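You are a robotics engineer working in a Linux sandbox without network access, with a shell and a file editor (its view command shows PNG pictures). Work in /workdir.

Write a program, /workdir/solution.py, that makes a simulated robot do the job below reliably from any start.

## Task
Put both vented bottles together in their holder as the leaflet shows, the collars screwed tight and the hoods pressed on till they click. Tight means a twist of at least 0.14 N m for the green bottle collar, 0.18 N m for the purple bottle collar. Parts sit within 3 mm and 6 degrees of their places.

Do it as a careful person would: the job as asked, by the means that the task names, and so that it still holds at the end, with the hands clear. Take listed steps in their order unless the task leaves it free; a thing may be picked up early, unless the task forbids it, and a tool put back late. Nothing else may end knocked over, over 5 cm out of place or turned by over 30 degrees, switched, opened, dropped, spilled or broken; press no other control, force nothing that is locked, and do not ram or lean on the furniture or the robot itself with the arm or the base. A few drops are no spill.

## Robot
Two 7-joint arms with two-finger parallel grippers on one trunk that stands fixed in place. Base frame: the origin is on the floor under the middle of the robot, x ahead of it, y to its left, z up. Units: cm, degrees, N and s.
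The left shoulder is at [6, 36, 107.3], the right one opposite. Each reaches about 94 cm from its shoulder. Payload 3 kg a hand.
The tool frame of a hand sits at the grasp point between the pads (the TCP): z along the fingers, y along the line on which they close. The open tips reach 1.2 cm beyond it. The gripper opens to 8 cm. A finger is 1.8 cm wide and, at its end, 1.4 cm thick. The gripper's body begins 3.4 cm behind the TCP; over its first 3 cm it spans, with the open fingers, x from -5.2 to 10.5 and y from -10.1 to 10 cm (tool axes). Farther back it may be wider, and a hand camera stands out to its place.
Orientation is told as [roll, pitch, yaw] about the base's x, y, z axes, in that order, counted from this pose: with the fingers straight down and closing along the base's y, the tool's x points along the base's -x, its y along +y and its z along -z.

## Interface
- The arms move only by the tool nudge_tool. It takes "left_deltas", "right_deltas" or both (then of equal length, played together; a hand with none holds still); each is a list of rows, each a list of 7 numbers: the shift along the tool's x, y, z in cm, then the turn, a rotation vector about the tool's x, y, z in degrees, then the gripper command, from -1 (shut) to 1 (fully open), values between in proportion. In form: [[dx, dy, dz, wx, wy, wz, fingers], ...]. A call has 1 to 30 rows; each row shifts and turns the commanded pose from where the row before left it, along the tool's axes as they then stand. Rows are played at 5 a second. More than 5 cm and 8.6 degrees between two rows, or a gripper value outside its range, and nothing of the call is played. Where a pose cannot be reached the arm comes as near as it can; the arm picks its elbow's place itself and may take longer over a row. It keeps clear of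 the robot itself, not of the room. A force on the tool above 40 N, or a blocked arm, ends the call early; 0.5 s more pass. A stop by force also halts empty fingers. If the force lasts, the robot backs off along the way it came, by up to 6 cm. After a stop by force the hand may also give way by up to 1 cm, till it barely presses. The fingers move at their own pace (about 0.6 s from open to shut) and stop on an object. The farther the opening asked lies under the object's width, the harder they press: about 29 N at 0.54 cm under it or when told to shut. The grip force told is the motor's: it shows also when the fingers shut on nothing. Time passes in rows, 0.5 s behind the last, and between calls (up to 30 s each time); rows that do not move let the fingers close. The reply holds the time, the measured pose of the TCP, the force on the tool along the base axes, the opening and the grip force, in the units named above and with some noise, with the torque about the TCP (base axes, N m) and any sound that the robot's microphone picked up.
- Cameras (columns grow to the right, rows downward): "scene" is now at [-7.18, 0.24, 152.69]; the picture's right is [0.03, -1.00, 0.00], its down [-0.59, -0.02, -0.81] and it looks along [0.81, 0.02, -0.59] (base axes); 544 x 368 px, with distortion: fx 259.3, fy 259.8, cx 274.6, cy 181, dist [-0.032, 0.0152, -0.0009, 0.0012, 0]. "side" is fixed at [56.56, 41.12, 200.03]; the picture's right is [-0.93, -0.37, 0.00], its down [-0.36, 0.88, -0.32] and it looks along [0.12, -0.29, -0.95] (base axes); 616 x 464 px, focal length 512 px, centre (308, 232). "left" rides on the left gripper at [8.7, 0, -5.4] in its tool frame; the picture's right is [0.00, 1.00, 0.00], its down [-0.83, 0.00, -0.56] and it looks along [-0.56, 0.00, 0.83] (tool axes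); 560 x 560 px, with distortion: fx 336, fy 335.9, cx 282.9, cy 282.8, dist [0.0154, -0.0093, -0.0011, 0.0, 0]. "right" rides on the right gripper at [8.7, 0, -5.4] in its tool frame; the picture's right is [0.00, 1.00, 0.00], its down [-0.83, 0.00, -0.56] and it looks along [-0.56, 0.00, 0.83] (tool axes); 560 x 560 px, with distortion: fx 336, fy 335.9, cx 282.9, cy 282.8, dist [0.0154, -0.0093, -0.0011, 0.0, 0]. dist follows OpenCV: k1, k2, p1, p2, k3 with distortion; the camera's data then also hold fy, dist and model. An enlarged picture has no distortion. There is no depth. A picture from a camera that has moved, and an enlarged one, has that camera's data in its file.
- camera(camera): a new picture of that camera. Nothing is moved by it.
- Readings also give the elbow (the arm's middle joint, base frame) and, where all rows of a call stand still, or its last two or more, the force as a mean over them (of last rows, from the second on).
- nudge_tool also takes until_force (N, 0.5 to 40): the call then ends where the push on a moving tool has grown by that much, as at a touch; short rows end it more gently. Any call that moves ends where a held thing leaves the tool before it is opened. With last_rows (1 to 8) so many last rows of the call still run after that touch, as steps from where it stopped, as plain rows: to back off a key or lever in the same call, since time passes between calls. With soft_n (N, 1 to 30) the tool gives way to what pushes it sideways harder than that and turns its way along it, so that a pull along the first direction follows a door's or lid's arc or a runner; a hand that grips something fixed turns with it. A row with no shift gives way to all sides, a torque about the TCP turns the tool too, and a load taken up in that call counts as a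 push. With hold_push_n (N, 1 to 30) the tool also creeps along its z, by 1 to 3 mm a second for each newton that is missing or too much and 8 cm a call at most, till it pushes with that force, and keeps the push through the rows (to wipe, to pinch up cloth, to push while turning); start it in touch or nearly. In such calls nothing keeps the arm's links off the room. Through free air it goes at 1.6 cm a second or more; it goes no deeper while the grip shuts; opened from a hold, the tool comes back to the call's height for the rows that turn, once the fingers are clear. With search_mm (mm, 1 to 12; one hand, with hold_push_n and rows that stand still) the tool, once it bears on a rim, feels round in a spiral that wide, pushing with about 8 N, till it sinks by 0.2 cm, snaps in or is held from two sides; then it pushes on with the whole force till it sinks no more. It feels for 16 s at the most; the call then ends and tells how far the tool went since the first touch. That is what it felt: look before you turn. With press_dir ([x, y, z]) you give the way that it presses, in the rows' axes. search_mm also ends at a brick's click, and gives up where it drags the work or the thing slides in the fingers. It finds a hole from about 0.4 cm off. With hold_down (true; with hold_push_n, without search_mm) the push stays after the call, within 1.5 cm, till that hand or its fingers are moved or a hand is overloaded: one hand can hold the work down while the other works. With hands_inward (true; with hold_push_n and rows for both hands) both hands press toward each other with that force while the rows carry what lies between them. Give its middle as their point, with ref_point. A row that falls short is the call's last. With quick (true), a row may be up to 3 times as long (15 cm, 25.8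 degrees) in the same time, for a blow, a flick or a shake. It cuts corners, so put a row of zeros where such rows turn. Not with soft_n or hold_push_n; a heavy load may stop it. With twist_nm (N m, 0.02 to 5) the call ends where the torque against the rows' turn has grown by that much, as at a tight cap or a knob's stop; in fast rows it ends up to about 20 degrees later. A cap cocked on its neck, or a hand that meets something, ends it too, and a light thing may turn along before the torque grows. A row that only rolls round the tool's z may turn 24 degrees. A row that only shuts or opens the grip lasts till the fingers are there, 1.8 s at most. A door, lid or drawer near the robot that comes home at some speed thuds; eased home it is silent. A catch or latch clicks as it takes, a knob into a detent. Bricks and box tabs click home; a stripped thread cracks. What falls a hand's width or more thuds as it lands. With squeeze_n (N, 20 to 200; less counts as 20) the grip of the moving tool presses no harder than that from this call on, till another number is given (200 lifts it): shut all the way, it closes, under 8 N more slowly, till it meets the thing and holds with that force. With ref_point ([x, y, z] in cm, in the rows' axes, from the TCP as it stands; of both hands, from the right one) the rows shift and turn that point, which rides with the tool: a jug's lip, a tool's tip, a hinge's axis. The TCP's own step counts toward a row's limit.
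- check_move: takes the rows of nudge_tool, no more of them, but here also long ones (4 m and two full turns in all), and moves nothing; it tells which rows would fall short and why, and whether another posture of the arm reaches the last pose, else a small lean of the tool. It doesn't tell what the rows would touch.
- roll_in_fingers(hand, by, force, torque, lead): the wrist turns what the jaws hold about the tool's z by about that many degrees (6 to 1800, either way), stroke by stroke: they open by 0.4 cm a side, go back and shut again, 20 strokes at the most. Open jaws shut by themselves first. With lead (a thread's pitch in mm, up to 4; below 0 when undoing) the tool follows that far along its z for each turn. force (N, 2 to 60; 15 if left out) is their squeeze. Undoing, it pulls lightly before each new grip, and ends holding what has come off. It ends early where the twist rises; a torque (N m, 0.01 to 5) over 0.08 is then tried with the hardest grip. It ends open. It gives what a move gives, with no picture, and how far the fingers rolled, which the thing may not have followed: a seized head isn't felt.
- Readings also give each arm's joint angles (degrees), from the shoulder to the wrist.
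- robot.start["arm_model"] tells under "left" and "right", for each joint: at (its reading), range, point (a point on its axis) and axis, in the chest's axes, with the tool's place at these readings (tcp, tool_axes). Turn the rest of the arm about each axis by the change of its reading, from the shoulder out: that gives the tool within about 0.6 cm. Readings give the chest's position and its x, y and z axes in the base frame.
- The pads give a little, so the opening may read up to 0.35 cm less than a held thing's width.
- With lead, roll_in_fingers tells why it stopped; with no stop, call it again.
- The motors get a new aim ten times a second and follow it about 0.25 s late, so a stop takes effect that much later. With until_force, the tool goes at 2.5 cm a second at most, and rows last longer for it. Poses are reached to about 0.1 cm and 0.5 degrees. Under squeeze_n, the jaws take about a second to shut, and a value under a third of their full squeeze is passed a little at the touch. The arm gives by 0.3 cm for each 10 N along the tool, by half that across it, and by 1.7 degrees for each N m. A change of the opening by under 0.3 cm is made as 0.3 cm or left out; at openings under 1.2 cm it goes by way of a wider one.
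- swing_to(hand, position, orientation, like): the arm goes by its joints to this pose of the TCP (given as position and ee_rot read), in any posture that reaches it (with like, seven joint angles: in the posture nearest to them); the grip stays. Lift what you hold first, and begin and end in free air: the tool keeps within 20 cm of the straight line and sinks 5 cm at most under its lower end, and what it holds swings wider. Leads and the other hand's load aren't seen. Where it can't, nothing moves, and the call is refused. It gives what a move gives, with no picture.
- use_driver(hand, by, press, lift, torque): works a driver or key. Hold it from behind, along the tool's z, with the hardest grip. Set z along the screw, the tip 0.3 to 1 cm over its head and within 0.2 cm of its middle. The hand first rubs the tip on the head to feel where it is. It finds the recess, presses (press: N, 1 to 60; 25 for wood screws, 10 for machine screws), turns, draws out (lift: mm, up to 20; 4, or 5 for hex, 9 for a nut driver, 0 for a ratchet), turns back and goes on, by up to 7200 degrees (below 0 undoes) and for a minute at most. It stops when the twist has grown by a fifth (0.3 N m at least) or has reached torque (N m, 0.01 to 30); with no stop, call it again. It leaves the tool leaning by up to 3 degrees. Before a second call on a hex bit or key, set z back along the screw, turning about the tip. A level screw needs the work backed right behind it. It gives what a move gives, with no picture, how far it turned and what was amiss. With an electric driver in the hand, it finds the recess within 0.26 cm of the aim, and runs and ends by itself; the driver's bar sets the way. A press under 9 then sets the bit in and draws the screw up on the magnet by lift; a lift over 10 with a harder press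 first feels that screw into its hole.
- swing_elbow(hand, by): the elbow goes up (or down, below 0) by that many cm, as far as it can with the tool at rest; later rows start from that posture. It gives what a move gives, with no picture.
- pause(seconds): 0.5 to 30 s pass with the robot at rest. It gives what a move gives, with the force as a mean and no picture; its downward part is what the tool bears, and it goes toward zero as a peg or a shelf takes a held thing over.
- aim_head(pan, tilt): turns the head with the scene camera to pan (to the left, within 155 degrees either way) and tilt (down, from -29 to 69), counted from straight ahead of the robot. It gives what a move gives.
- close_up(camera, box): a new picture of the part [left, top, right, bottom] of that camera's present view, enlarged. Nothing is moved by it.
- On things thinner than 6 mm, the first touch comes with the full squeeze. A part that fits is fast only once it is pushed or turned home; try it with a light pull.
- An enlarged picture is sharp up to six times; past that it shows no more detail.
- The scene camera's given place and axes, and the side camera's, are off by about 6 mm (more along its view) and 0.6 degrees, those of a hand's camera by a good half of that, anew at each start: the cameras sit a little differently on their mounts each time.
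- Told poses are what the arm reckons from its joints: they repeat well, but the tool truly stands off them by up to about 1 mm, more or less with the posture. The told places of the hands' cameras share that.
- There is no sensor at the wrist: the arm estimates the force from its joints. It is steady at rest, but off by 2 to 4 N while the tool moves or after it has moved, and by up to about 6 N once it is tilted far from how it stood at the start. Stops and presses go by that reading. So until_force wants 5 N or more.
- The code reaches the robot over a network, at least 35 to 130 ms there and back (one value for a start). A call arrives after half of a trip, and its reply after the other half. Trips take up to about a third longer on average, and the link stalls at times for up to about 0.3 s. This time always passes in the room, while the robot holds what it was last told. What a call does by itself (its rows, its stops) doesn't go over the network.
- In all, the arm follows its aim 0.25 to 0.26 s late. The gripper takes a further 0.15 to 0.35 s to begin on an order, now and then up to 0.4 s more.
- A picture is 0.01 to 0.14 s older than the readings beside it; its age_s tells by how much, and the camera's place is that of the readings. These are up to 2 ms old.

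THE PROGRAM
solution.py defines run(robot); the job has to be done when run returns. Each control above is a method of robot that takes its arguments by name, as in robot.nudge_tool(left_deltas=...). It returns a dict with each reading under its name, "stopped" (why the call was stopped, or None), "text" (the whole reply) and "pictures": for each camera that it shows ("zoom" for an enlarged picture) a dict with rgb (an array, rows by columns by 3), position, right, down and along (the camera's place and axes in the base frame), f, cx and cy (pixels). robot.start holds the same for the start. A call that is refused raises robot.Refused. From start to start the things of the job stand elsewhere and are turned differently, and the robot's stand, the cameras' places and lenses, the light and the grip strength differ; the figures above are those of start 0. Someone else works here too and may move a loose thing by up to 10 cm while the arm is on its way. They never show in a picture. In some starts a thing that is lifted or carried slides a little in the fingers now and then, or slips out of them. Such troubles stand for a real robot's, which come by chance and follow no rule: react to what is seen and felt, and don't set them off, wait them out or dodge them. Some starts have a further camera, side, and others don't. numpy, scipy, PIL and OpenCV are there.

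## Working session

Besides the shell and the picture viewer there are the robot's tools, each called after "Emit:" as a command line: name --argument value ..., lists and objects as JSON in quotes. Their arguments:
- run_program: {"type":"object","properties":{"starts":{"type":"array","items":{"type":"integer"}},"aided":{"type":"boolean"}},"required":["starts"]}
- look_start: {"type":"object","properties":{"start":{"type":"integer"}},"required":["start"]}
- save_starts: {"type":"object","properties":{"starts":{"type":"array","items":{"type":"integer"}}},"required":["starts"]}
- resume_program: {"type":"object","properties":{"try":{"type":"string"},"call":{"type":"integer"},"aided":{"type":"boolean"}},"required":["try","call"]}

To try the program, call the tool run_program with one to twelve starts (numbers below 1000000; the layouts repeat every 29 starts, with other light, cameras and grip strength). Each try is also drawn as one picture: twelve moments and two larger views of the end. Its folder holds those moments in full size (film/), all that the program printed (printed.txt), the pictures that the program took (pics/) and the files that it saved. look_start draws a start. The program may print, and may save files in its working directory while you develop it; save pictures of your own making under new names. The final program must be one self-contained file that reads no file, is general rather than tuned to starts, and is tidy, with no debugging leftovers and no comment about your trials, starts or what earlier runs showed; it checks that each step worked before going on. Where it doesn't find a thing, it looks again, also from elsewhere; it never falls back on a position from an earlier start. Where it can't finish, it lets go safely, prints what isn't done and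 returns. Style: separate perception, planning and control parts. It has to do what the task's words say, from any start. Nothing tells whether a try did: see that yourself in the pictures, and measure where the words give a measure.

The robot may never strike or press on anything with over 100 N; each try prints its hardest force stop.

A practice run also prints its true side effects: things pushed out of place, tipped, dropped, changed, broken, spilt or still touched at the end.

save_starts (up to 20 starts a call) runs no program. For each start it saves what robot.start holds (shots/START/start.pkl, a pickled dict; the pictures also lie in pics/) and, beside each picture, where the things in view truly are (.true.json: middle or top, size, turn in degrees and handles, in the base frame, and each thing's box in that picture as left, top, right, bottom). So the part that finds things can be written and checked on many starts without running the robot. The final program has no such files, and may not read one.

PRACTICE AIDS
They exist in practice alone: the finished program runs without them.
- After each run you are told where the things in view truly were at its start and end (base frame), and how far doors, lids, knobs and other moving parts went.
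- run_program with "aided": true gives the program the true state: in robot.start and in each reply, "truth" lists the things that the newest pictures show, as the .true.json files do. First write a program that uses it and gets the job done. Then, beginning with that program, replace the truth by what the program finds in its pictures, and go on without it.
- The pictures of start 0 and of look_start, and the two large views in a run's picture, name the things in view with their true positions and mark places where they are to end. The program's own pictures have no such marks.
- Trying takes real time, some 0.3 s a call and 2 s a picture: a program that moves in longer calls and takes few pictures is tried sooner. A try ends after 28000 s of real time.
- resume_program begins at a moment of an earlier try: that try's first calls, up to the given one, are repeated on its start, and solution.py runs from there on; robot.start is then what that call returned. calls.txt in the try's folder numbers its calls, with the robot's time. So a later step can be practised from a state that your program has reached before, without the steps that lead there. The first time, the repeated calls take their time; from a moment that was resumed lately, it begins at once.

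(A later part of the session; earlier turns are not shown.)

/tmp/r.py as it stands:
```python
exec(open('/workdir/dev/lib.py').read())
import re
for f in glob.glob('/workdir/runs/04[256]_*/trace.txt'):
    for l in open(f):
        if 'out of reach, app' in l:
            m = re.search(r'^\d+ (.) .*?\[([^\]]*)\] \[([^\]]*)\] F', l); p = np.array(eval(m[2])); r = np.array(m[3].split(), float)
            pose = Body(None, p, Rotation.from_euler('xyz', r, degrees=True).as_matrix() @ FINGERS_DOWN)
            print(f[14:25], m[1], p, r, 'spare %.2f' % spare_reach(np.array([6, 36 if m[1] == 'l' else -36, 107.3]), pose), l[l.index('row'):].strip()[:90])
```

```bash
cd /workdir; cat src/e_act.py
```

```text
# ----------------------------------------------------------------------------
# Control
# ----------------------------------------------------------------------------

MOST_TRIES = 6
LONGEST_THREAD = 900
TEAT_SQUASH = 0.895
GENTLE, FIRM = 22, 40


def proves(twists, least, noise):
    """Whether the latest of these noisy readings show a twist of at least this much."""
    return any(np.mean(twists[-count:]) > least + noise / count ** 0.5 for count in range(1, len(twists) + 1))


class Link:
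    """The robot's latest readings and the clicks that it has heard."""

    def __init__(self, robot):
        self.robot, self.readings, self.clicks = robot, robot.start, 0

    def nudge(self, **arguments):
        try:
            self.readings = self.robot.nudge_tool(**arguments)
        except self.robot.Refused as refusal:
            raise Trouble(f"a move was refused: {refusal}") from refusal
        self.clicks += any(line.startswith("heard") and "snap" in line for line in self.readings["text"].splitlines())
        return self.readings


class Arm:
    """One arm with its gripper and camera."""

    def __init__(self, link, side):
        self.link, self.side = link, side
        self.sign = 1 if side == "left" else -1
        start = link.readings
        self.mount = Mount(start["pictures"][side])
        chest = np.array(start["chest axes"], float).T
        self.shoulder = np.array(start["chest position"]) + chest @ start["arm_model"][side]["point"][0]
        self.fingers = 1.0
        self.load = None
        self.working = self.calibrated = False

    def reading(self, name):
        return np.array(self.link.readings[f"{self.side}_{name}"], float)

    @property
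    def pose(self):
        axes = Rotation.from_euler("xyz", self.reading("ee_rot"), degrees=True).as_matrix() @ FINGERS_DOWN
        return Body(None, self.reading("position"), axes)

    @property
    def opening(self):
        return float(self.reading("grip_width"))

    def play(self, rows, **options):
        """Plays rows of shift and turn with the fingers as they are; returns why it stopped, if it did."""
        before = self.pose
        rows = [[*map(float, row), self.fingers] for row in rows]
        reply = self.link.nudge(**{f"{self.side}_deltas": rows}, **options)
        if self.load is not None:
            self.load.body = self.load.body.carried(before, self.pose)
        if "out of reach" in reply["text"]:
            raise Trouble("a pose was out of reach")
        return reply["stopped"]

    def can_follow(self, poses):
        """Whether the arm can go through the poses, with the other arm where it is."""
        rows = [[*map(float, row), self.fingers] for row in rows_along([self.pose, *poses])]
        return "fall short" not in self.link.robot.check_move(**{f"{self.side}_deltas": rows})["text"]

    def move(self, *poses, step=4.0, **options):
        """Goes through the poses in straight lines, leaning on the way as its reach asks; returns why it stopped."""
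        way = [self.pose, *(in_reach(self.shoulder, pose) for pose in poses[:-1]), poses[-1]]
        rows = rows_along(stepped(way, step))
        for first in range(0, len(rows), 30):
            stopped = self.play(rows[first:first + 30], **options)
            if stopped:
                return stopped
        return None

    def go(self, *poses, within=0.3, **options):
        """Goes through the poses and ends within this distance of the last."""
        goal = poses[-1]
        for _ in range(5):
            stopped = self.move(*poses, **options)
            self.check_load()
            if stopped and "held thing" not in stopped:
                raise Trouble(f"the {self.side} hand met something")
            now = self.pose
            askew = Rotation.from_matrix(now.axes.T @ goal.axes).magnitude()
            if max(np.linalg.norm(now.place - goal.place), 8 * askew) < within:
                return
            poses = [raised_to(goal, now.place[2]), goal] if stopped else [goal]
        if np.linalg.norm(now.place - goal.place) > within + 0.3:
            raise Trouble(f"the {self.side} hand does not get there")

    def rest(self):
        self.play(np.zeros((2, 6)))

    def holds(self, part):
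        return self.reading("gripper_force") > 0.9 and 0.5 * part.width < self.opening < part.width + 0.4

    def check_load(self):
        part = self.load
        if part is not None and not self.holds(part):
            self.rest()
            if not self.holds(part):
                self.load = None
                raise Trouble(f"the {part.name} slipped out of the fingers")

    def open_to(self, width, **options):
        self.fingers = float(np.clip(width / 4 - 1, -1, 1))
        self.play(np.zeros((1, 6)), **options)

    def pinch(self, width):
        """Shuts the fingers on a soft thing to this width and waits till they hold it steadily."""
        self.open_to(width, squeeze_n=200)
        calm = 0
        for _ in range(12):
            self.rest()
            calm = calm + 1 if abs(self.opening - width) < 0.15 and self.reading("gripper_force") < 8 else 0
            if calm == 2:
                return
        raise Trouble(f"the {self.side} fingers do not come to rest")

    def turn(self, angle, sink=0.0, **options):
        """Turns clockwise about the upright through the pads while sinking; returns by how much it turned."""
        first, count = self.pose, int(angle / 5) + 1
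        down = -UP @ first.axes / count
        self.play([[*(down * sink), *(down * angle)]] * count + [np.zeros(6)] * 2, ref_point=PAD.tolist(), **options)
        return bearing(heading(first)) - bearing(heading(self.pose))

    def twist(self, point):
        """The torque on the tool about the upright through a point."""
        lever = (self.pose.place - point) / 100
        return self.reading("ft_torque")[2] + np.cross(lever, self.reading("wrist_force"))[2]

    def look(self):
        picture = self.link.robot.camera(camera=self.side)["pictures"][self.side]
        return View(picture, self.mount, (self.pose, self.opening))


class Job:
    """Carries out the leaflet's steps."""

    def __init__(self, robot):
        self.world = World()
        self.planner = Planner(self.world)
        self.link = Link(robot)
        self.arms = [Arm(self.link, "left"), Arm(self.link, "right")]

    # Getting about

    def travel_height(self, arm):
        """The tool's height at which it and its load pass over everything."""
        if arm.load is None:
            return self.world.top() + 2.8
        hangs = max(arm.pose.place[2] - arm.load.body.place[2], 1.3)
        return self.world.top(arm.load.body) + 2.0 + hangs

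    def pass_over(self, arm, pose, **options):
        """Goes up and over everything to a pose, or to above it if it is low."""
        height = self.travel_height(arm)
        arm.go(raised_to(arm.pose, height), in_reach(arm.shoulder, raised_to(pose, height)), **options)

    def travel(self, arm, pose, **options):
        """Passes over to a pose once the other arm has made way."""
        for other in self.arms:
            if other is not arm and other.working:
                self.park(other)
        arm.working = True
        self.pass_over(arm, pose, **options)

    def park(self, arm):
        self.pass_over(arm, self.planner.resting_pose(arm), within=1.0)
        arm.working = False

    def look_from(self, arm, target, yaw, lean, distance):
        pose = self.planner.viewpoint(arm, np.array(target, float), yaw, lean, distance, self.travel_height(arm))
        self.travel(arm, pose, within=0.2)
        return arm.look()

    # Finding things

    def survey(self, arm):
        """Finds the things on one side, and how that hand's camera sits."""
        world = self.world
        for y in (24, 34, 14):
            views = [self.look_from(arm, (73, y * arm.sign, world.counter + 5), 0, 0, 34)]
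            near = [part for part in world.find_loose(views) if part.body.place[1] * arm.sign > 0]
            marks = [part.body for part in near if part.kind in ("teat", "collar", "hood")]
            if len(marks) > 1:
                break
        else:
            raise Trouble(f"too few parts show on the {arm.side}")
        middle = np.mean([body.place for body in marks], 0) + 4 * UP
        for yaw, lean in ((-55, 5), (-15, 28), (45, 15), (10, -12)):
            views.append(self.look_from(arm, middle, yaw * arm.sign, lean, 31))
        world.counter += calibrate(marks, views, world.bodies(*marks)).moved[-1]
        arm.calibrated = True
        for part in near:
            part.sureness = GOOD
        for part in world.find_loose(views):
            if part.kind == "vent" and part.body.place[1] * arm.sign > 0:
                world.find_rack(part.kit, views)
        world.find_holder(views)

    def search(self, name, near, found):
        """Looks near a body and then across the counter till found(views) holds; returns those views."""
        first = 0 if near is None else near.place[1]
        for y in (first, *sorted((-36, -12, 12, 36), key=lambda y: abs(y - first))):
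            arm = max(self.arms, key=lambda arm: (arm.load is not None, abs(y) < 9 and arm.working, arm.sign * y))
            if arm.sign * y > -15:
                spot = (76, y, self.world.counter + 4)
                views = [self.look_from(arm, spot, yaw * arm.sign, lean, 32) for yaw, lean in ((15, 10), (-25, 5))]
                if found(views):
                    return views
        raise Trouble(f"the {name} is not to be found")

    def find_holder(self):
        """Looks for the holder; returns the views that show it."""
        world = self.world

        def found(views):
            return world.holder is not None and world.see_holder(views[-1], SURE) or world.find_holder(views)

        return self.search("holder", world.holder, found)

    def find_part(self, part):
        """Looks for a loose part, and anew at the things round it."""
        world = self.world

        def found(views):
            world.find_rack(part.kit, views)
            world.find_loose(views)
            return part.body is not None

        self.search(part.name, part.kit.rack, found)

    def take_stock(self):
        """Sees again where the holder is, what tops each stack and whether the part at work is on one."""
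        world = self.world
        at_work, views = world.next_part(), self.find_holder()
        for kit in world.kits:
            world.square_up(kit)
            for part in reversed(kit.parts):
                if part.placed or part is at_work:
                    if any(world.see_seated(part, view, FAINT if part.placed else GOOD) for view in views):
                        break
                    part.mislay()

    # Taking and setting down

    def take(self, part):
        """Grips a part where it stands and lifts it; returns the arm."""
        world = self.world
        arm, pose = self.planner.pick(self.arms, part)
        back = -0.4 * max(self.travel_height(arm) - pose.place[2] - 8, 0) * unit(-pose.axes[:, 0] * [1, 1, 0])
        arm.fingers = min((part.width + ROOM) / 4 - 1, 1)
        self.travel(arm, shifted(pose, back), within=0.2)
        over = part.shape.height - part.hold + 2.5
        for lift in (over, 0.0, 0.0):
            old = part.body
            if not world.see_again(part, arm.look()):
                raise Trouble(f"the {part.name} has been moved")
            pose = tool_at(part.body.at(part.hold), pose.axes)
            if np.linalg.norm(part.body.place - old.place) > 0.5:
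                raise Trouble(f"the {part.name} has shifted")
            if np.linalg.norm(arm.pose.place - pose.place) < 0.12:
                break
            goal = shifted(pose, lift * UP)
            arm.go(raised_to(goal, arm.pose.place[2]), goal, within=0.1, step=2.0, until_force=10)
        self.grip(arm, part)
        part.home, part.taken = part.body, arm.pose
        part.body = Body(part.held_shape, part.body.place, part.body.axes)
        arm.load = part
        arm.go(shifted(arm.pose, (part.clear + 0.8 if part.kind == "vent" else 2.0) * UP), step=1.5)
        return arm

    def grip(self, arm, part):
        if part.kind == "teat":
            arm.pinch(TEAT_SQUASH * part.width)
        else:
            arm.open_to(0, squeeze_n=60 if part.kind == "collar" else 25)
        if not arm.holds(part):
            raise Trouble(f"the fingers did not shut on the {part.name}")

    def let_go(self, arm, part):
        arm.load = None
        arm.open_to(part.width + ROOM)
        part.body = part.body.reshaped(part.shape)

    def lower(self, arm, pose):
        """Goes straight down to a pose and a little past it till the load bears; returns how far short it ends."""
        for force in (6, 9):
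            stopped = arm.move(shifted(pose, -0.25 * UP), step=0.3, until_force=force)
            short = arm.pose.place[2] - pose.place[2]
            if not stopped or short < 0.3:
                break
        return short

    def set_in(self, arm, part):
        """Carries a held part over its place, lines it up by sight and sets it in."""
        world, planner = self.world, self.planner
        hover = (part.clear + 1.0) * UP
        pose = None
        for _ in range(7):
            if pose is None:
                pose, tried_at = planner.put(arm, part, world.seat(part), world.stack(part.kit)), None
                self.travel(arm, shifted(pose, hover), within=0.2)
            view = arm.look()
            if not world.see_held(part, view):
                raise Trouble(f"the {part.name} does not show in the hand")
            seen = world.see_seat(part, view)
            if part.needs_fastening and tried_at is not None:
                if not seen or np.linalg.norm(world.seat(part).place - tried_at) > 0.6:
                    # The part has caught on its bottle and lifted it.
                    self.lower(arm, pose)
                    world.square_up(part.kit)
                    return
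            if not seen:
                self.find_holder()
                pose = None
                continue
            pose = planner.bring(arm.pose, part, world.seat(part), pose.axes)
            goal = shifted(pose, hover)
            if np.linalg.norm(arm.pose.place - goal.place) > 0.5:
                arm.go(raised_to(goal, arm.pose.place[2]), goal, within=0.1, step=2.0)
            elif self.seats(arm, part, pose):
                return
            else:
                tried_at = world.seat(part).place
                arm.go(goal, within=0.1, step=1.5)
        raise Trouble(f"the {part.name} does not go in")

    def seats(self, arm, part, pose):
        """Lowers a held part to the pose that seats it; tells whether it got there, if only by sliding in the fingers."""
        near = shifted(pose, min(part.clear + 0.4, 3.3 if part.kind == "bottle" else 1.7) * UP)
        arm.go(raised_to(near, arm.pose.place[2]), within=0.1)
        short = np.inf if arm.move(near, step=1.0, until_force=8) else self.lower(arm, pose)
        return short < 0.4 or self.world.see_held(part, arm.look()) and self.world.sits(part)

    def check_seated(self, arm, part):
        """Backs off from a part that has been let go and sees that it sits in its place."""
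        arm.go(shifted(arm.pose, 3.0 * UP), within=0.2, step=2.0)
        if not (self.world.see_seated(part, arm.look()) and part.placed):
            raise Trouble(f"the {part.name} does not sit in its place")

    def place(self, part):
        """Takes a part, sets it in its place and sees that it sits there."""
        if part.body is None:
            self.find_part(part)
        part.turned = 0.0
        arm = self.take(part)
        clicks = self.link.clicks
        self.set_in(arm, part)
        self.let_go(arm, part)
        part.fastened = part.kind == "hood" and self.link.clicks > clicks
        self.check_seated(arm, part)

    def put_back(self, arm):
        """Sets what a hand holds down where it came from."""
        part = arm.load
        pose = in_reach(arm.shoulder, self.planner.bring(arm.pose, part, part.home, part.taken.axes))
        self.travel(arm, shifted(pose, (part.clear + 1.0) * UP), within=0.1)
        arm.move(shifted(pose, UP), step=1.0, until_force=8)
        self.lower(arm, shifted(pose, -0.5 * UP))
        self.let_go(arm, part)

    # Screwing and pressing

    def press_home(self, hood):
        """Presses on a hood with the shut fingertips till it clicks."""
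        arm, pose = self.planner.pressing(self.arms, hood)
        self.travel(arm, pose, within=0.2)
        arm.open_to(0, squeeze_n=20)
        arm.go(shifted(pose, 0.5 * UP), within=0.1, step=1.5, until_force=10)
        clicks, idle = self.link.clicks, arm.reading("wrist_force")[2]
        for _ in range(12):
            arm.play([[*(-0.25 * UP @ arm.pose.axes), 0, 0, 0]])
            if self.link.clicks > clicks or arm.reading("wrist_force")[2] - idle > 31:
                break
        hood.fastened = self.link.clicks > clicks
        arm.go(shifted(pose, 1.0 * UP), step=1.0)
        arm.open_to(hood.width + ROOM)
        self.check_seated(arm, hood)
        if not hood.fastened:
            hood.placed = False
            raise Trouble(f"the {hood.name} has not clicked")

    def centre_on(self, arm, collar, axes, lift):
        """Lines up the open hand by sight with a collar on its bottle, this high above the grip."""
        for _ in range(2):
            if not self.world.see_collar(collar, arm.look()):
                raise Trouble(f"the {collar.name} is not where it was")
            goal = tool_at(collar.kit.turning_point() + lift * UP, axes)
            if np.linalg.norm(arm.pose.place - goal.place) > 0.1:
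                arm.go(raised_to(goal, arm.pose.place[2]), goal, within=0.1, step=1.5, until_force=10)

    def set_back(self, arm, height):
        """Lowers a raised bottle into its cup till the tool is at this height, feeling for the cup if it lands on the rim."""
        for _ in range(3):
            if self.lower(arm, shifted(arm.pose, (height - arm.pose.place[2]) * UP)) < 1.0:
                return
            arm.play(np.zeros((2, 6)), hold_push_n=8, search_mm=8, press_dir=(-UP @ arm.pose.axes).tolist())

    @contextmanager
    def raising(self, plan, collar):
        """The turning hand holds a bottle raised by its collar; afterwards it sets it down and opens."""
        arm = plan.turner
        lowest = arm.pose.place[2]
        try:
            if plan.lift:
                self.grip(arm, collar)
                arm.go(shifted(arm.pose, plan.lift * UP), within=0.1, step=1.0)
            yield
        finally:
            if plan.lift and arm.holds(collar):
                self.set_back(arm, lowest)
            arm.open_to(collar.width + ROOM)

    @contextmanager
    def steadying(self, plan, bottle):
        """The steadying hand comes in from the front and holds a bottle; afterwards it leaves the same way."""
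        arm, held = plan.steady, beside(bottle.body, plan.held.place[2], plan.held.axes)
        wide = 2 * (bottle.shape.radius + ROOM)
        ways = list(self.planner.ways_in(arm, held, wide))
        way = next((way for way in ways if arm.can_follow([*way, held])), None)
        if way is None:
            raise Trouble(f"the {arm.side} hand finds no way to the {bottle.name}")
        try:
            arm.fingers = wide / 4 - 1
            arm.go(*way, within=0.2)
            arm.go(held, within=0.1, step=1.5, until_force=8)
            arm.open_to(0, squeeze_n=FIRM)
            if abs(arm.opening - 2 * bottle.shape.radius) > 0.6:
                raise Trouble(f"the fingers did not shut on the {bottle.name}")
            yield
        finally:
            arm.open_to(wide)
            exits = [way_back(other, arm.pose, held) for other in (way, *ways)]
            arm.go(*next(filter(arm.can_follow, exits), exits[0]), within=1.0, step=3.0)

    @staticmethod
    def twist(plan, collar):
        """The twist on a collar: the mean of what both hands feel."""
        point = collar.kit.turning_point()
        return (plan.turner.twist(point) - plan.steady.twist(point)) / 2

    def run_up(self, plan, collar, idle):
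        """Turns a gripped collar on in small steps; returns after how many degrees the twist rose to tight, if it did."""
        twists, noise = [], 0.35 if collar.turned < LONGEST_THREAD else 0.15
        for angle in range(2, plan.angle + 1, 2):
            collar.turned += plan.turner.turn(2)
            twists.append(self.twist(plan, collar) - idle)
            if proves(twists, collar.kit.tight, noise) and collar.turned > THREAD:
                return angle
            if twists[-1] > 0.6:
                break
        return None

    def wind_down(self, plan, collar):
        """Turns a collar down its thread, quickly at first, till it proves tight in three fresh grips running."""
        arm, start = plan.turner, plan.turner.pose
        idle, proofs, most = [], 0, max(collar.turned, LONGEST_THREAD) + 150
        while proofs < 3:
            if collar.turned > most:
                raise Trouble(f"the {collar.name} does not get tight")
            arm.open_to(collar.width + ROOM)
            arm.go(start, within=0.15, step=2.0)
            idle.append(self.twist(plan, collar))
            to_run = THREAD - 15 - collar.turned
            arm.open_to(0, squeeze_n=GENTLE if to_run > 5 else FIRM)
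            if abs(arm.opening - collar.width) > 0.5:
                raise Trouble(f"the fingers did not shut on the {collar.name}")
            if to_run > 5:
                collar.turned += arm.turn(min(plan.angle, to_run), sink=0.15, twist_nm=0.45)
            elif (angle := self.run_up(plan, collar, np.median(idle))) is None:
                proofs = 0
            else:
                proofs = proofs + 1 if angle < 15 else 1

    def screw(self, collar):
        """Screws a collar tight with one hand while the other holds its bottle."""
        kit = collar.kit
        plan = self.planner.screwing(self.arms, collar, kit.tried)
        kit.tried.append(plan)
        arm = plan.turner
        arm.fingers = (collar.width + ROOM) / 4 - 1
        self.travel(arm, tool_at(kit.turning_point(), plan.axes), within=0.2)
        self.centre_on(arm, collar, plan.axes, 2.2)
        self.centre_on(arm, collar, plan.axes, 0.0)
        with self.raising(plan, collar), self.steadying(plan, kit.bottle):
            self.wind_down(plan, collar)
            collar.fastened = True
        self.check_seated(arm, collar)

    # The whole job

    def free(self, arm):
        """Empties a hand and raises it."""
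        if arm.load is not None:
            self.put_back(arm)
        elif arm.reading("gripper_force") > 0.9 and arm.opening > 0.5:
            arm.open_to(arm.opening + ROOM)
        self.pass_over(arm, arm.pose)

    def go_on(self, upset):
        """Does the steps that are left; after an upset it first frees the hands and takes stock."""
        for arm in self.arms:
            if arm.working:
                self.free(arm)
        for arm in self.arms:
            if not arm.calibrated:
                self.survey(arm)
        if upset or self.world.holder is None:
            self.take_stock()
        while part := self.world.next_part():
            if not part.placed:
                self.place(part)
            elif part.kind == "collar":
                self.screw(part)
            else:
                self.press_home(part)

    def work(self):
        """Goes on till all is done or one part has given too much trouble."""
        troubles = Counter()
        while max(troubles.values(), default=0) < MOST_TRIES:
            try:
                return self.go_on(upset=bool(troubles))
            except Trouble as trouble:
                print("Trouble:", trouble)
                troubles[self.world.next_part()] += 1

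    def stand_back(self):
        """Lets go of anything still held, once that rests on something, and clears the hands away."""
        for arm in sorted(self.arms, key=lambda arm: not arm.working):
            with suppress(Trouble):
                self.free(arm)
            with suppress(Trouble):
                if arm.load is not None:
                    self.lower(arm, shifted(arm.pose, (self.world.counter + 1.5 - arm.pose.place[2]) * UP))
                    self.let_go(arm, arm.load)
                self.park(arm)


def run(robot):
    job = Job(robot)
    job.work()
    job.stand_back()
    undone = [part.name for part in job.world.parts if not part.done]
    print("Not done: " + ", ".join(undone) if undone else "Both bottles are together.")
```

```bash
cd /workdir; cat dev/tail.py dev/resume.py dev/t16.py dev/ed.py
```

```text
# ---- development harness ----
import pickle, time, traceback
np.set_printoptions(precision=2, suppress=True, linewidth=170)
TRUE_NAMES = {'green bottle': 'tall vented bottle', 'green vent': 'wide vent tube', 'green teat': 'wide latex teat', 'green collar': 'green bottle collar', 'green hood': 'green teat hood',
              'purple bottle': 'short vented bottle', 'purple vent': 'narrow vent tube', 'purple teat': 'narrow latex teat', 'purple collar': 'purple bottle collar', 'purple hood': 'purple teat hood'}
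DEV = dict(truth={}, n=0, log=open('trace.txt', 'w'), pics=0, job=None, states={})
def trace(*a): print(*a, file=DEV['log'], flush=True)
class Spy:
    def __init__(s, robot): s.r = robot; s.start = robot.start; s.Refused = robot.Refused; s.note(robot.start)
    def note(s, r):
        job = DEV['job']; held = [TRUE_NAMES[a.load.name] for a in job.arms if a.load] if job else []
        for t in r.get('truth') or []:
            old = DEV['truth'].get(t['name']); DEV['truth'][t['name']] = t
            if old and 'tilt' in t and t['name'] != 'carrot chunk' and t['name'] not in held + DEV.get('held', []) and (np.linalg.norm(np.subtract(old['centre'], t['centre'])) > 0.9 or abs(old.get('tilt', 0)-t['tilt']) > 8):
                print('   TRUTH %d %s %s -> %s tilt %g yaw %g->%g' % (DEV['n'], t['name'], old['centre'], t['centre'], t['tilt'], old.get('yaw', 0), t.get('yaw', 0)))
        if r.get('truth'): DEV['held'] = held
    def __getattr__(s, name):
        def call(**k):
            DEV['n'] += 1
            r = getattr(s.r, name)(**k); s.note(r)
            if name == 'nudge_tool':
                h = 'left' if 'left_deltas' in k else 'right'
                notes = [l[:140] for l in r['text'].split('\n') if l and not l.startswith(('left_', 'right_', 'time_s', 'chest', 'head', 'left joints', 'right joints', 'stopped', 'stops so far'))]
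                trace(DEV['n'], h[0], len(k[h+'_deltas']), {a: b for a, b in k.items() if a[-6:] != 'deltas' and a not in ('press_dir', 'ref_point')} or '', r[h+'_position'], np.round(r[h+'_ee_rot']), 'F', r[h+'_wrist_force'], 'Tz', r[h+'_ft_torque'][2], 'w', r[h+'_grip_width'], r[h+'_gripper_force'], 'j', *[int(x) for x in r[h+'_joint angles']], 'STOP '+r['stopped'][:90] if r['stopped'] else '', *notes)
            else: trace(DEV['n'], name, r['text'][:150] if name == 'check_move' else k)
            return r
        return call
def true_err(name, body):
    t = DEV['truth'].get(TRUE_NAMES.get(name, name))
    if t is None or body is None: return ''
    hgt = max(t['size']) if 'vent' in name or 'bottle' in name[-6:] else t['size'][2]
    return 'err %s tilt %.1f/%g' % (body.at(body.shape.height/2) - t['centre'], body.tilt, t['tilt'])
_best_fit = best_fit
_refit = refit
def refit(*a, **k):
    b, q = _refit(*a, **k); DEV['q'] = q; return b, q
def best_fit(guesses, views, *a, **k):
    b, q = _best_fit(guesses, views, *a, **k); DEV['q'] = q; return b, q
def spy_on(cls, name, show):
    f = getattr(cls, name)
    def g(*a, **k):
        t = time.process_time(); r = f(*a, **k); trace('    ', name, show(r, *a), 'q %.2f' % DEV.get('q', 0), '%.1fs' % (time.process_time()-t)); return r
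    setattr(cls, name, g)
for n in ('see_again', 'see_held'): spy_on(World, n, lambda r, w, p, *a: '%s %s %s' % (p.name, r, true_err(p.name, p.body)))
spy_on(World, 'see_collar', lambda r, w, p, *a: '%s %s %s' % (r, true_err(p.name, p.body), yaws(p)))
spy_on(World, 'see_stack', lambda r, w, k, *a: '%s %s' % (r, true_err(k.bottle.name, k.bottle.body)))
for n in ('see_holder', 'find_holder'): spy_on(World, n, lambda r, w, *a: '%s %s' % (r, true_err('twin bottle holder', w.holder)))
spy_on(World, 'find_standing', lambda r, w, p, *a: '%s %.2f %s' % (p.name, r[1], true_err(p.name, r[0]) if r[1] > 0.3 else ''))
def yaws(p):
    T = DEV['truth']; return 'yaw %g bottle %g z %s' % (T[TRUE_NAMES[p.name]]['yaw'], T[TRUE_NAMES[p.kit.bottle.name]]['yaw'], T[TRUE_NAMES[p.name]]['foot_top_z'][0]) if TRUE_NAMES[p.name] in T else ''
spy_on(World, 'see_seated', lambda r, w, p, *a: '%s %s %s %s' % (p.name, r, true_err(p.name, p.body), yaws(p)))
spy_on(Job, 'lower', lambda r, *a: 'short %.2f' % r)
def seated(r, w, p):
    seat = w.seat(p); return '%s %s %s tilt %.1f' % (p.name, r, (p.body.middle - seat.middle) @ seat.axes, angle_between(p.body.axis, seat.axis))
spy_on(World, 'sits', seated)
_screwing, _proves = Planner.screwing, proves
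def screwing(*a):
    plan = _screwing(*a); print('plan', plan.steady.side, '%.0f' % bearing(heading(plan.held)), 'turn %.0f lean %.0f' % (bearing(heading(Body(None, UP, plan.axes))), angle_between(plan.axes[:, 2], -UP)), plan.angle, plan.lift); return plan
Planner.screwing = screwing
def proves(twists, *a):
    print('   twist %d %.2f' % (DEV['job'].world.next_part().turned, twists[-1])); return _proves(twists, *a)
_look = Arm.look
def look(self):
    v = _look(self); job = DEV['job']; DEV['pics'] += 1
    DEV['states'][DEV['n']] = dict(side=self.side, rgb=cv2.imencode('.png', v.rgb)[1], cam=dict(position=v.told_place, right=v.told_axes[:,0], down=v.told_axes[:,1], along=v.told_axes[:,2], f=v.focal[0], fy=v.focal[1], cx=v.centre[0]+PIXEL_ORIGIN, cy=v.centre[1]+PIXEL_ORIGIN, dist=v.dist),
        hand=(v.hand[0].place, v.hand[0].axes, v.hand[1]), truth=dict(DEV['truth']), state=snapshot(job))
    return v
Arm.look = look
def snapshot(job):
    w = job.world; f = lambda b: None if b is None else (b.place.copy(), b.axes.copy())
    return dict(counter=w.counter, holder=f(w.holder), racks=[f(k.rack) for k in w.kits], parts=[(f(p.body), p.placed, p.body is not None and p.body.shape is not p.shape, p.turned, p.fastened) for p in w.parts],
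                arms=[(a.mount.offset.copy(), a.mount.white.copy(), a.fingers, a.load and w.parts.index(a.load)) for a in job.arms])
_init = Job.__init__
def init(self, robot): _init(self, robot); DEV['job'] = self
Job.__init__ = init
_print = print
def print(*a, **k):
    if 'file' not in k: _print('#', *a, file=DEV['log'], flush=True)
    if 'file' in k or not str(a[0]).startswith('  '): _print(*a, **k)
_run = run
def run(robot):
    t = time.time()
    try: _run(Spy(robot))
    finally:
        pickle.dump(DEV['states'], open('looks.pkl', 'wb')); _print('calls', DEV['n'], 'pics', DEV['pics'], 'real %.0f cpu %.0f' % (time.time()-t, time.process_time()))
"""python dev/resume.py RUN N [python code run before the work]: builds solution.py to go on from look N of RUN."""
import sys, pickle, glob, base64, os
L = pickle.load(open(glob.glob(f'/workdir/runs/{sys.argv[1]}*/looks.pkl')[0], 'rb'))[int(sys.argv[2])]
blob = base64.b64encode(pickle.dumps((L['state'], L['side'], L['hand']))).decode()
open('/workdir/dev/r.py', 'w').write('''

def _run(robot):
    st, side, hand = pickle.loads(__import__('base64').b64decode(%r))
    r = robot.pause(seconds=0.5)
    grey = dict(rgb=np.full((40, 40, 3), 100) + np.arange(40)[:, None, None])
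    robot.start = dict(r, pictures=dict(left=grey, right=grey), arm_model=dict(left=dict(point=[[6, 36, 0]]), right=dict(point=[[6, -36, 0]])))
    job = Job(robot); w = job.world; w.counter = st['counter']
    f = lambda sh, b: None if b is None else Body(sh, *b)
    w.holder = f(HOLDER, st['holder'])
    for k, b in zip(w.kits, st['racks']): k.rack = f(k.rack_shape, b)
    for p, (b, placed, held, seat, *fast) in zip(w.parts, st['parts']):
        p.body = f(p.held_shape if held else p.shape, b); p.placed = placed; p.turned = seat if len(fast) and seat > 30 else 0; p.fastened = bool(fast and fast[0]); p.sureness = 0.6
    for a, s in zip(job.arms, st['arms']):
        a.mount.offset, a.mount.white, a.fingers = s[0].copy(), s[1], s[2]; a.load = None if s[3] is None else w.parts[s[3]]; a.working = a.side == side; a.calibrated = True
    P = {p.name: p for p in w.parts}; L, R = job.arms; arm = job.arms[side == 'right']
    %s
    job.work(); job.stand_back(); _print('undone', [p.name for p in w.parts if not p.done])
''' % (blob, '\n    '.join(sys.argv[3:])))
os.system('/workdir/dev/mk.sh dev/r.py')
exec(open('/workdir/dev/t14.py').read().split("if __name__")[0])
for a, sg in zip(arms, (1, -1)): a.sign = sg
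for s in range(15):
    w, h = world(s); P = Planner(w); out = '%d %s %g' % (s, h['centre'][:2], h['yaw']); t = time.time()
    for k in w.kits:
        if k.colour == 'green': k.collar.body = w.seat(k.collar); k.collar.placed = True
        try: p = P.screwing(arms, k.collar, [])
        except Trouble: out += ' FAIL'; continue
        first = tool_at(k.turning_point() + p.lift*UP, p.axes)
        room = [hand_distances(first.swung(yawed(-a), k.turning_point()).world(hand_points(k.collar.width+ROOM)), p.held, 2*k.bottle.shape.radius).min() for a in (0, p.angle/2, p.angle)]
        r2 = min(distances(p.held.world(hand_points(2*k.bottle.shape.radius+2.2)), b).min() for b in w.bodies(*w.stack(k))+[shifted(b, p.lift*UP) for b in w.stack(k)])
        out += ' | lift %.1f hold %s %s r%.1f turn %s %d room %s' % (p.lift, p.steady.side, yl(p.held), r2, yl(first), p.angle, np.round(room, 1))
    print(out, '%.1fs' % (time.time()-t), flush=True)
A, B, C, D, E, T = 'src/a_head.py', 'src/b_model.py', 'src/c_see.py', 'src/d_plan.py', 'src/e_act.py', 'dev/tail.py'
def sub(f, a, b, n=1):
    s = open(f).read(); assert s.count(a) >= 1, (f, a); open(f, 'w').write(s.replace(a, b) if n == 0 else s.replace(a, b, n))
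def span(f, a, b, new):
    s = open(f).read(); i = s.index(a); j = len(s) if b is None else s.index(b, i + 1); open(f, 'w').write(s[:i] + new + s[j:])
```

```bash
cd /workdir; cat src/c_see.py | head -330
```

```text
# ----------------------------------------------------------------------------
# Perception
# ----------------------------------------------------------------------------

class Mount:
    """What is known of one camera: how it truly sits (shift and turn in its own axes) and its white."""

    def __init__(self, picture):
        self.offset = np.zeros(6)
        tones = np.asarray(picture["rgb"], float)[::4, ::4].reshape(-1, 3)
        level = tones.mean(1)
        tones = tones[(level > np.percentile(level, 55)) & (tones.max(1) < 253)]
        tints = tones / tones.mean(1, keepdims=True)
        self.white = np.median(tints, 0)
        for width in (0.08, 0.04, 0.03):
            weights = np.exp(-0.5 * np.sum((tints - self.white) ** 2, 1) / width ** 2) + 1e-9
            self.white = weights @ tints / weights.sum()


class View:
    """One picture and the place of its camera."""

    def __init__(self, picture, mount, hand=None):
        self.rgb = np.asarray(picture["rgb"])
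        self.mount = mount
        self.wobble = np.zeros(6)
        self.told_place = np.array(picture["position"], float)
        axes = np.array([picture[k] for k in ("right", "down", "along")], float).T
        self.told_axes = Rotation.from_matrix(axes).as_matrix()
        self.focal = np.array([picture["f"], picture.get("fy", picture["f"])], float)
        self.centre = np.array([picture["cx"], picture["cy"]], float) - PIXEL_ORIGIN
        self.dist = np.array(picture.get("dist", np.zeros(5)), float)
        self.size = np.array(self.rgb.shape[1::-1])
        self.hand = hand
        self.tone = cv2.GaussianBlur(self.rgb.astype(np.float32), (0, 0), 0.7)
        self.paints = {}
        self.update()
        self.blind = self._finger_mask()

    def update(self):
        offset = self.mount.offset + self.wobble
        self.place = self.told_place + self.told_axes @ offset[:3]
        self.axes = self.told_axes @ turned(offset[3:])

    def project(self, points):
        local = (points - self.place) @ self.axes
        xy = np.clip(local[..., :2] / np.maximum(local[..., 2:], 0.5), -1.4, 1.4)
        x, y = xy[..., 0], xy[..., 1]
        k1, k2, p1, p2, k3 = self.dist
        rr = x * x + y * y
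        gain = 1 + rr * (k1 + rr * (k2 + rr * k3))
        bent = np.stack([x * gain + 2 * p1 * x * y + p2 * (rr + 2 * x * x),
                         y * gain + p1 * (rr + 2 * y * y) + 2 * p2 * x * y], -1)
        return bent * self.focal + self.centre

    def scale(self, point):
        """Pixels per cm at this point."""
        return self.focal[0] / max((point - self.place) @ self.axes[:, 2], 2.0)

    def shows(self, pixels, margin=3):
        """Which pixels lie in the picture and beside the fingers."""
        inside = np.all((pixels > margin) & (pixels < self.size - 1 - margin), -1)
        at = np.clip(pixels, 0, self.size - 1).astype(int)
        return inside & (self.blind[at[..., 1], at[..., 0]] == 0)

    def _finger_mask(self):
        mask = np.zeros(self.rgb.shape[:2], np.uint8)
        if self.hand is not None:
            pose, opening = self.hand
            for side in (1, -1):
                for block in FINGER_BLOCKS:
                    corners = (block + [0, opening / 2, 0]) * [1, side, 1]
                    pixels = self.project(pose.world(corners))
                    cv2.fillConvexPoly(mask, cv2.convexHull(pixels.astype(np.int32)), 1)
        return mask


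def sample(image, pixels):
    """Bilinear values of an image at an array of pixels."""
    flat = pixels.reshape(-1, 2).astype(np.float32)
    count = len(flat)
    flat = np.vstack([flat, np.zeros((1024 - count % 1024, 2), np.float32)]).reshape(-1, 1024, 2)
    values = cv2.remap(image, flat, None, cv2.INTER_LINEAR, borderMode=cv2.BORDER_REPLICATE)
    return values.reshape(-1, *image.shape[2:])[:count].reshape(pixels.shape[:-1] + image.shape[2:])


def ramp(value, zero, one):
    return np.clip((value - zero) / (one - zero), 0, 1)


def paint_map(view, paint):
    """How much each pixel looks like this paint, from 0 to 1."""
    if not view.paints:
        view.paints["hsv"] = cv2.split(cv2.cvtColor(view.tone / view.mount.white.astype(np.float32), cv2.COLOR_RGB2HSV))
    if paint not in view.paints:
        hue, saturation, value = view.paints["hsv"]
        middle, width, (a, b, c, d) = PAINTS[paint]
        likeness = ramp(np.abs(hue - middle), 2 * width, width) * ramp(saturation, a, b) * ramp(saturation, d, c)
        view.paints[paint] = (likeness * ramp(value, 12, 25)).astype(np.float32)
    return view.paints[paint]


class Body:
    """A thing of a known shape: where the middle of its foot is and how it is turned."""

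    def __init__(self, shape, place, axes=None):
        self.shape = shape
        self.place = np.array(place, float)
        self.axes = np.eye(3) if axes is None else np.array(axes, float)

    @property
    def axis(self):
        return unit(self.axes[:, 2])

    @property
    def tilt(self):
        return angle_between(self.axis, UP)

    @property
    def middle(self):
        """The middle of the painted bulk, which pictures pin down best."""
        return self.at(self.shape.mark[0])

    def at(self, height):
        """The point on the axis at this height above the foot."""
        return self.place + height * self.axis

    def local(self, points):
        return (points - self.place) @ np.linalg.inv(self.axes).T

    def world(self, points):
        return self.place + points @ self.axes.T

    def carried(self, source, target):
        """This body after the motion that takes the pose source to the pose target."""
        turn = Rotation.from_matrix(target.axes @ source.axes.T).as_matrix()
        return Body(self.shape, target.place + turn @ (self.place - source.place), turn @ self.axes)

    def swung(self, turn, pivot):
        return Body(self.shape, pivot + turn @ (self.place - pivot), turn @ self.axes)

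    def reshaped(self, shape, across=UP, share=1.0):
        """A round body of this shape in the same place, squashed along across to this share of its width."""
        squash = np.eye(3) - (1 - share) * np.outer(across, across)
        return Body(shape, self.place, squash @ swing(UP, self.axis))

    def hides(self, points, eye):
        points, eye = self.local(points), self.local(eye)
        return np.any([piece.hides(points, eye) for piece in self.shape.pieces], 0)


class Outline:
    """The edges of a body that a view should show.

    points are in the body's axes and normals in the picture's. Where border is
    set, the body's paint ends at the edge and the normal points away from it.
    """

    def __init__(self, body, view, others=(), spacing=5.0):
        self.body, self.view = body, view
        shape, eye = body.shape, body.local(view.place)
        self.scale = scale = view.scale(body.middle)
        self.blur = max(1.0, scale / 25)
        columns = zip(*(piece.edges(eye, min(spacing / scale, 0.45)) for piece in shape.pieces))
        points, along, rank, index = (np.concatenate(column) for column in columns)
        world = body.world(points)
        pixels = view.project(world)
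        seen = view.shows(pixels)
        seen[seen] = ~body.hides(world[seen], view.place)
        self.share_in_view = view.shows(pixels).mean()
        own = max(seen.sum(), 1)
        for other in others:
            seen[seen] = ~other.hides(world[seen], view.place)
        self.share_in_view *= seen.sum() / own
        points, along, rank, index, world, pixels = (v[seen] for v in (points, along, rank, index, world, pixels))
        tangents = unit(view.project(world + 0.02 * along @ body.axes.T) - pixels)
        normals = tangents[:, ::-1] * [1, -1]
        outward = np.zeros(len(points))
        if len(points):
            cover = self._silhouette()
            outward = sample(cover, pixels - 1.5 * normals) - sample(cover, pixels + 1.5 * normals)
        border = np.abs(outward) > 0.6
        keep = border | (rank > 0)
        trust = np.ones(len(points))
        if shape.band:
            low, high = shape.band
            facing = np.sum((eye - points)[:, :2] * points[:, :2], -1) > 0
            rising = np.sign(np.sum((view.project(world + 0.1 * body.axis) - pixels) * normals, -1))
            ends = (index > low) & (index < high)
            outward = np.where(ends, outward, facing * rising * ((index == high) * 1.0 - (index == low)))
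            border = outward != 0
            keep |= border
            trust = np.where(border, 1 + 2 * ends, np.where(index % 1 == 0, 0.15, 0.04))
        apart = pixels[:, None] - pixels
        across, lengthwise = (np.abs(np.sum(apart * v[:, None], -1)) for v in (normals, tangents))
        crowded = (across < 3 * self.blur) & (lengthwise < 0.6 * spacing) & (np.abs(index[:, None] - index) >= 1)
        keep &= border | ~(crowded & keep & (rank + border >= rank[:, None])).any(1)
        normals *= np.where(outward < 0, -1, 1)[:, None]
        self.points, self.normals, self.border, self.trust = points[keep], normals[keep], border[keep], trust[keep]
        self.found = np.zeros((len(self.points), 2))
        self.weights = np.zeros(len(self.points))

    def _silhouette(self):
        cover = np.zeros(self.view.rgb.shape[:2], np.uint8)
        for piece in self.body.shape.pieces:
            for pixels in np.round(self.view.project(self.body.world(piece.hulls())) * 16).astype(np.int32):
                cv2.fillConvexPoly(cover, cv2.convexHull(pixels), 1, shift=4)
        return cover.astype(np.float32)

    def pixels(self):
        return self.view.project(self.body.world(self.points))

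    def misses(self):
        """How far, in pixels, the edges found lie from the model's."""
        return np.sum((self.found - self.pixels()) * self.normals, -1)

    def find_edges(self, reach):
        """Looks along each normal for the best step in colour within reach (pixels)."""
        if not len(self.points):
            return
        step = 0.5
        offsets = np.arange(-np.ceil(reach) - 2, np.ceil(reach) + 2.1, step)
        pixels, normals = self.pixels(), self.normals
        rays = pixels[:, None] + offsets[:, None] * normals[:, None]
        sideways = (normals[:, ::-1] * [1, -1])[:, None]
        tone = sum(sample(self.view.tone, rays + k * sideways) for k in (-1.5, 0, 1.5)) / 3
        change = np.linalg.norm(tone[:, 3:] - tone[:, :-3], axis=-1) / (tone.mean((1, 2))[:, None] + 40)
        offsets = (offsets[3:] + offsets[:-3]) / 2
        peak = np.zeros(change.shape, bool)
        peak[:, 1:-1] = (change[:, 1:-1] >= change[:, :-2]) & (change[:, 1:-1] > change[:, 2:])
        merit = peak * np.sqrt(change) * np.exp(-0.5 * (offsets / reach) ** 2) * (np.abs(offsets) <= reach + 0.5)
        if self.border.any() and reach > 2:
            paint = sample(paint_map(self.view, self.body.shape.paint), rays)
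            paint = ndimage.shift(paint, (0, 3), order=0, mode="nearest") - ndimage.shift(paint, (0, -3), order=0, mode="nearest")
            merit *= np.where(self.border[:, None], 0.3 + np.maximum(paint[:, 1:-2], 0), 1)
        best = np.clip(merit.argmax(1), 1, len(offsets) - 2)
        rows = np.arange(len(best))
        a, b, c = (change[rows, best + k] for k in (-1, 0, 1))
        shift = np.clip(0.5 * (a - c) / np.minimum(a - 2 * b + c, -1e-6), -1, 1)
        self.found = pixels + (offsets[best] + step * shift)[:, None] * normals
        self.weights = (merit.max(1) > 0) * np.clip((b - 0.02) / 0.1, 0, 1)

    def across(self, image, chosen, shifts):
        """For each shift of the body, the image just inside and just outside a sample of the chosen edges."""
        chosen = np.flatnonzero(chosen)
        chosen = chosen[::1 + len(chosen) // 70]
        pixels = self.view.project(self.body.world(self.points[chosen]) + shifts[:, None])
        aside = self.normals[chosen] * max(1.5, 0.13 * self.scale)
        return sample(image, pixels - aside), sample(image, pixels + aside), self.view.shows(pixels)

    def contrast(self, shifts):
        """For each shift of the body, the paint inside less the paint outside its border."""
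        inner, outer, shown = self.across(paint_map(self.view, self.body.shape.paint), self.border, shifts)
        return np.mean((inner - outer) * shown, 1)

    def sharpness(self, shifts):
        """For each shift of the body, the share of its edges that lie on a step in colour."""
        inner, outer, shown = self.across(self.view.tone, self.trust > 0.1, shifts)
        steps = np.linalg.norm(inner - outer, axis=-1) / ((inner + outer).mean(-1) / 2 + 40)
        return np.mean(np.minimum(steps / 0.3, 1) * shown, 1)

    def rates(self, pivot):
        """Change of each miss with a shift and a turn of the body, and of the camera in its own axes."""
        world = self.body.world(self.points)
        pixels = self.view.project(world)
        pull = np.stack([np.sum((self.view.project(world + 1e-3 * e) - pixels) * self.normals, -1)
                         for e in np.eye(3)], -1) * 1e3
        of_body = np.hstack([pull, np.cross(world - pivot, pull)])
        of_camera = -np.hstack([pull @ self.view.axes, np.cross(world - self.view.place, pull) @ self.view.axes])
        return of_body, of_camera


class Fit:
    """Moves bodies till their edges lie on those in the views.

    A slack tells how far a body is expected to shift (cm) and turn (degrees) along the
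    base's axes and about its middle or, if it is held, along and about those of the pose grip.
    With calibrate, the camera's mount and a common height are fitted too.
    """

    def __init__(self, bodies, views, slacks, others=(), grip=None, calibrate=False):
        self.bodies, self.views, self.others, self.grip, self.calibrate = bodies, views, others, grip, calibrate
        self.frame = np.eye(3) if grip is None else grip.axes
        spread = [np.concatenate([slack[:3], np.radians(slack[3:])]) for slack in slacks]
        if calibrate:
            spread += [VIEW_SLACK] * len(views) + [MOUNT_SLACK, [COUNTER_SLACK]]
        self.stiffness = 1 / np.concatenate(spread) ** 2
        self.moved = np.zeros(len(self.stiffness))
        self.outlines = []
        if calibrate:
            self.moved[-7:-1] = views[0].mount.offset

    def run(self, reaches=(4, 2.5, 1.5, 1.5)):
        for reach in reaches:
            outlines = [Outline(body, view, [b for b in (*self.bodies, *self.others) if b is not body])
                        for body in self.bodies for view in self.views]
            self.outlines = [outline for outline in outlines if len(outline.points) >= 6]
            for _ in range(2):
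                for outline in self.outlines:
                    outline.find_edges(reach * outline.blur)
                self.step(0.35 * reach)
                self.step(0.35 * reach)
        return self

    def pivot(self, body):
        return body.middle if self.grip is None else self.grip.place

    def step(self, tolerance):
        """One Gauss-Newton step; edges that miss by much more than tolerance (pixels) count little."""
        normal, side = np.diag(self.stiffness), -self.stiffness * self.moved
        for outline in self.outlines:
            misses = outline.misses()
            weights = outline.weights / (1 + (misses / outline.blur / tolerance) ** 2) ** 2
            weights *= outline.trust * min(1, 60 / outline.trust.sum()) / (0.4 * outline.blur) ** 2
            of_body, of_camera = outline.rates(self.pivot(outline.body))
            rates = np.zeros((len(misses), len(self.moved)))
            first = 6 * self.bodies.index(outline.body)
            rates[:, first:first + 6] = np.hstack([of_body[:, :3] @ self.frame, of_body[:, 3:] @ self.frame])
            if self.calibrate:
                first = 6 * (len(self.bodies) + self.views.index(outline.view))
                rates[:, first:first + 6] = rates[:, -7:-1] = of_camera
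                rates[:, -1] = of_body[:, 2]
            normal += rates.T @ (rates * weights[:, None])
            side += rates.T @ (weights * misses)
        change = np.linalg.solve(normal, side)
        self.moved += change
        for body, own in zip(self.bodies, change[:6 * len(self.bodies)].reshape(-1, 6)):
            swung = body.swung(turned(self.frame @ own[3:]), self.pivot(body))
            body.place, body.axes = swung.place + self.frame @ own[:3] + self.calibrate * change[-1] * UP, swung.axes
        if self.calibrate:
```

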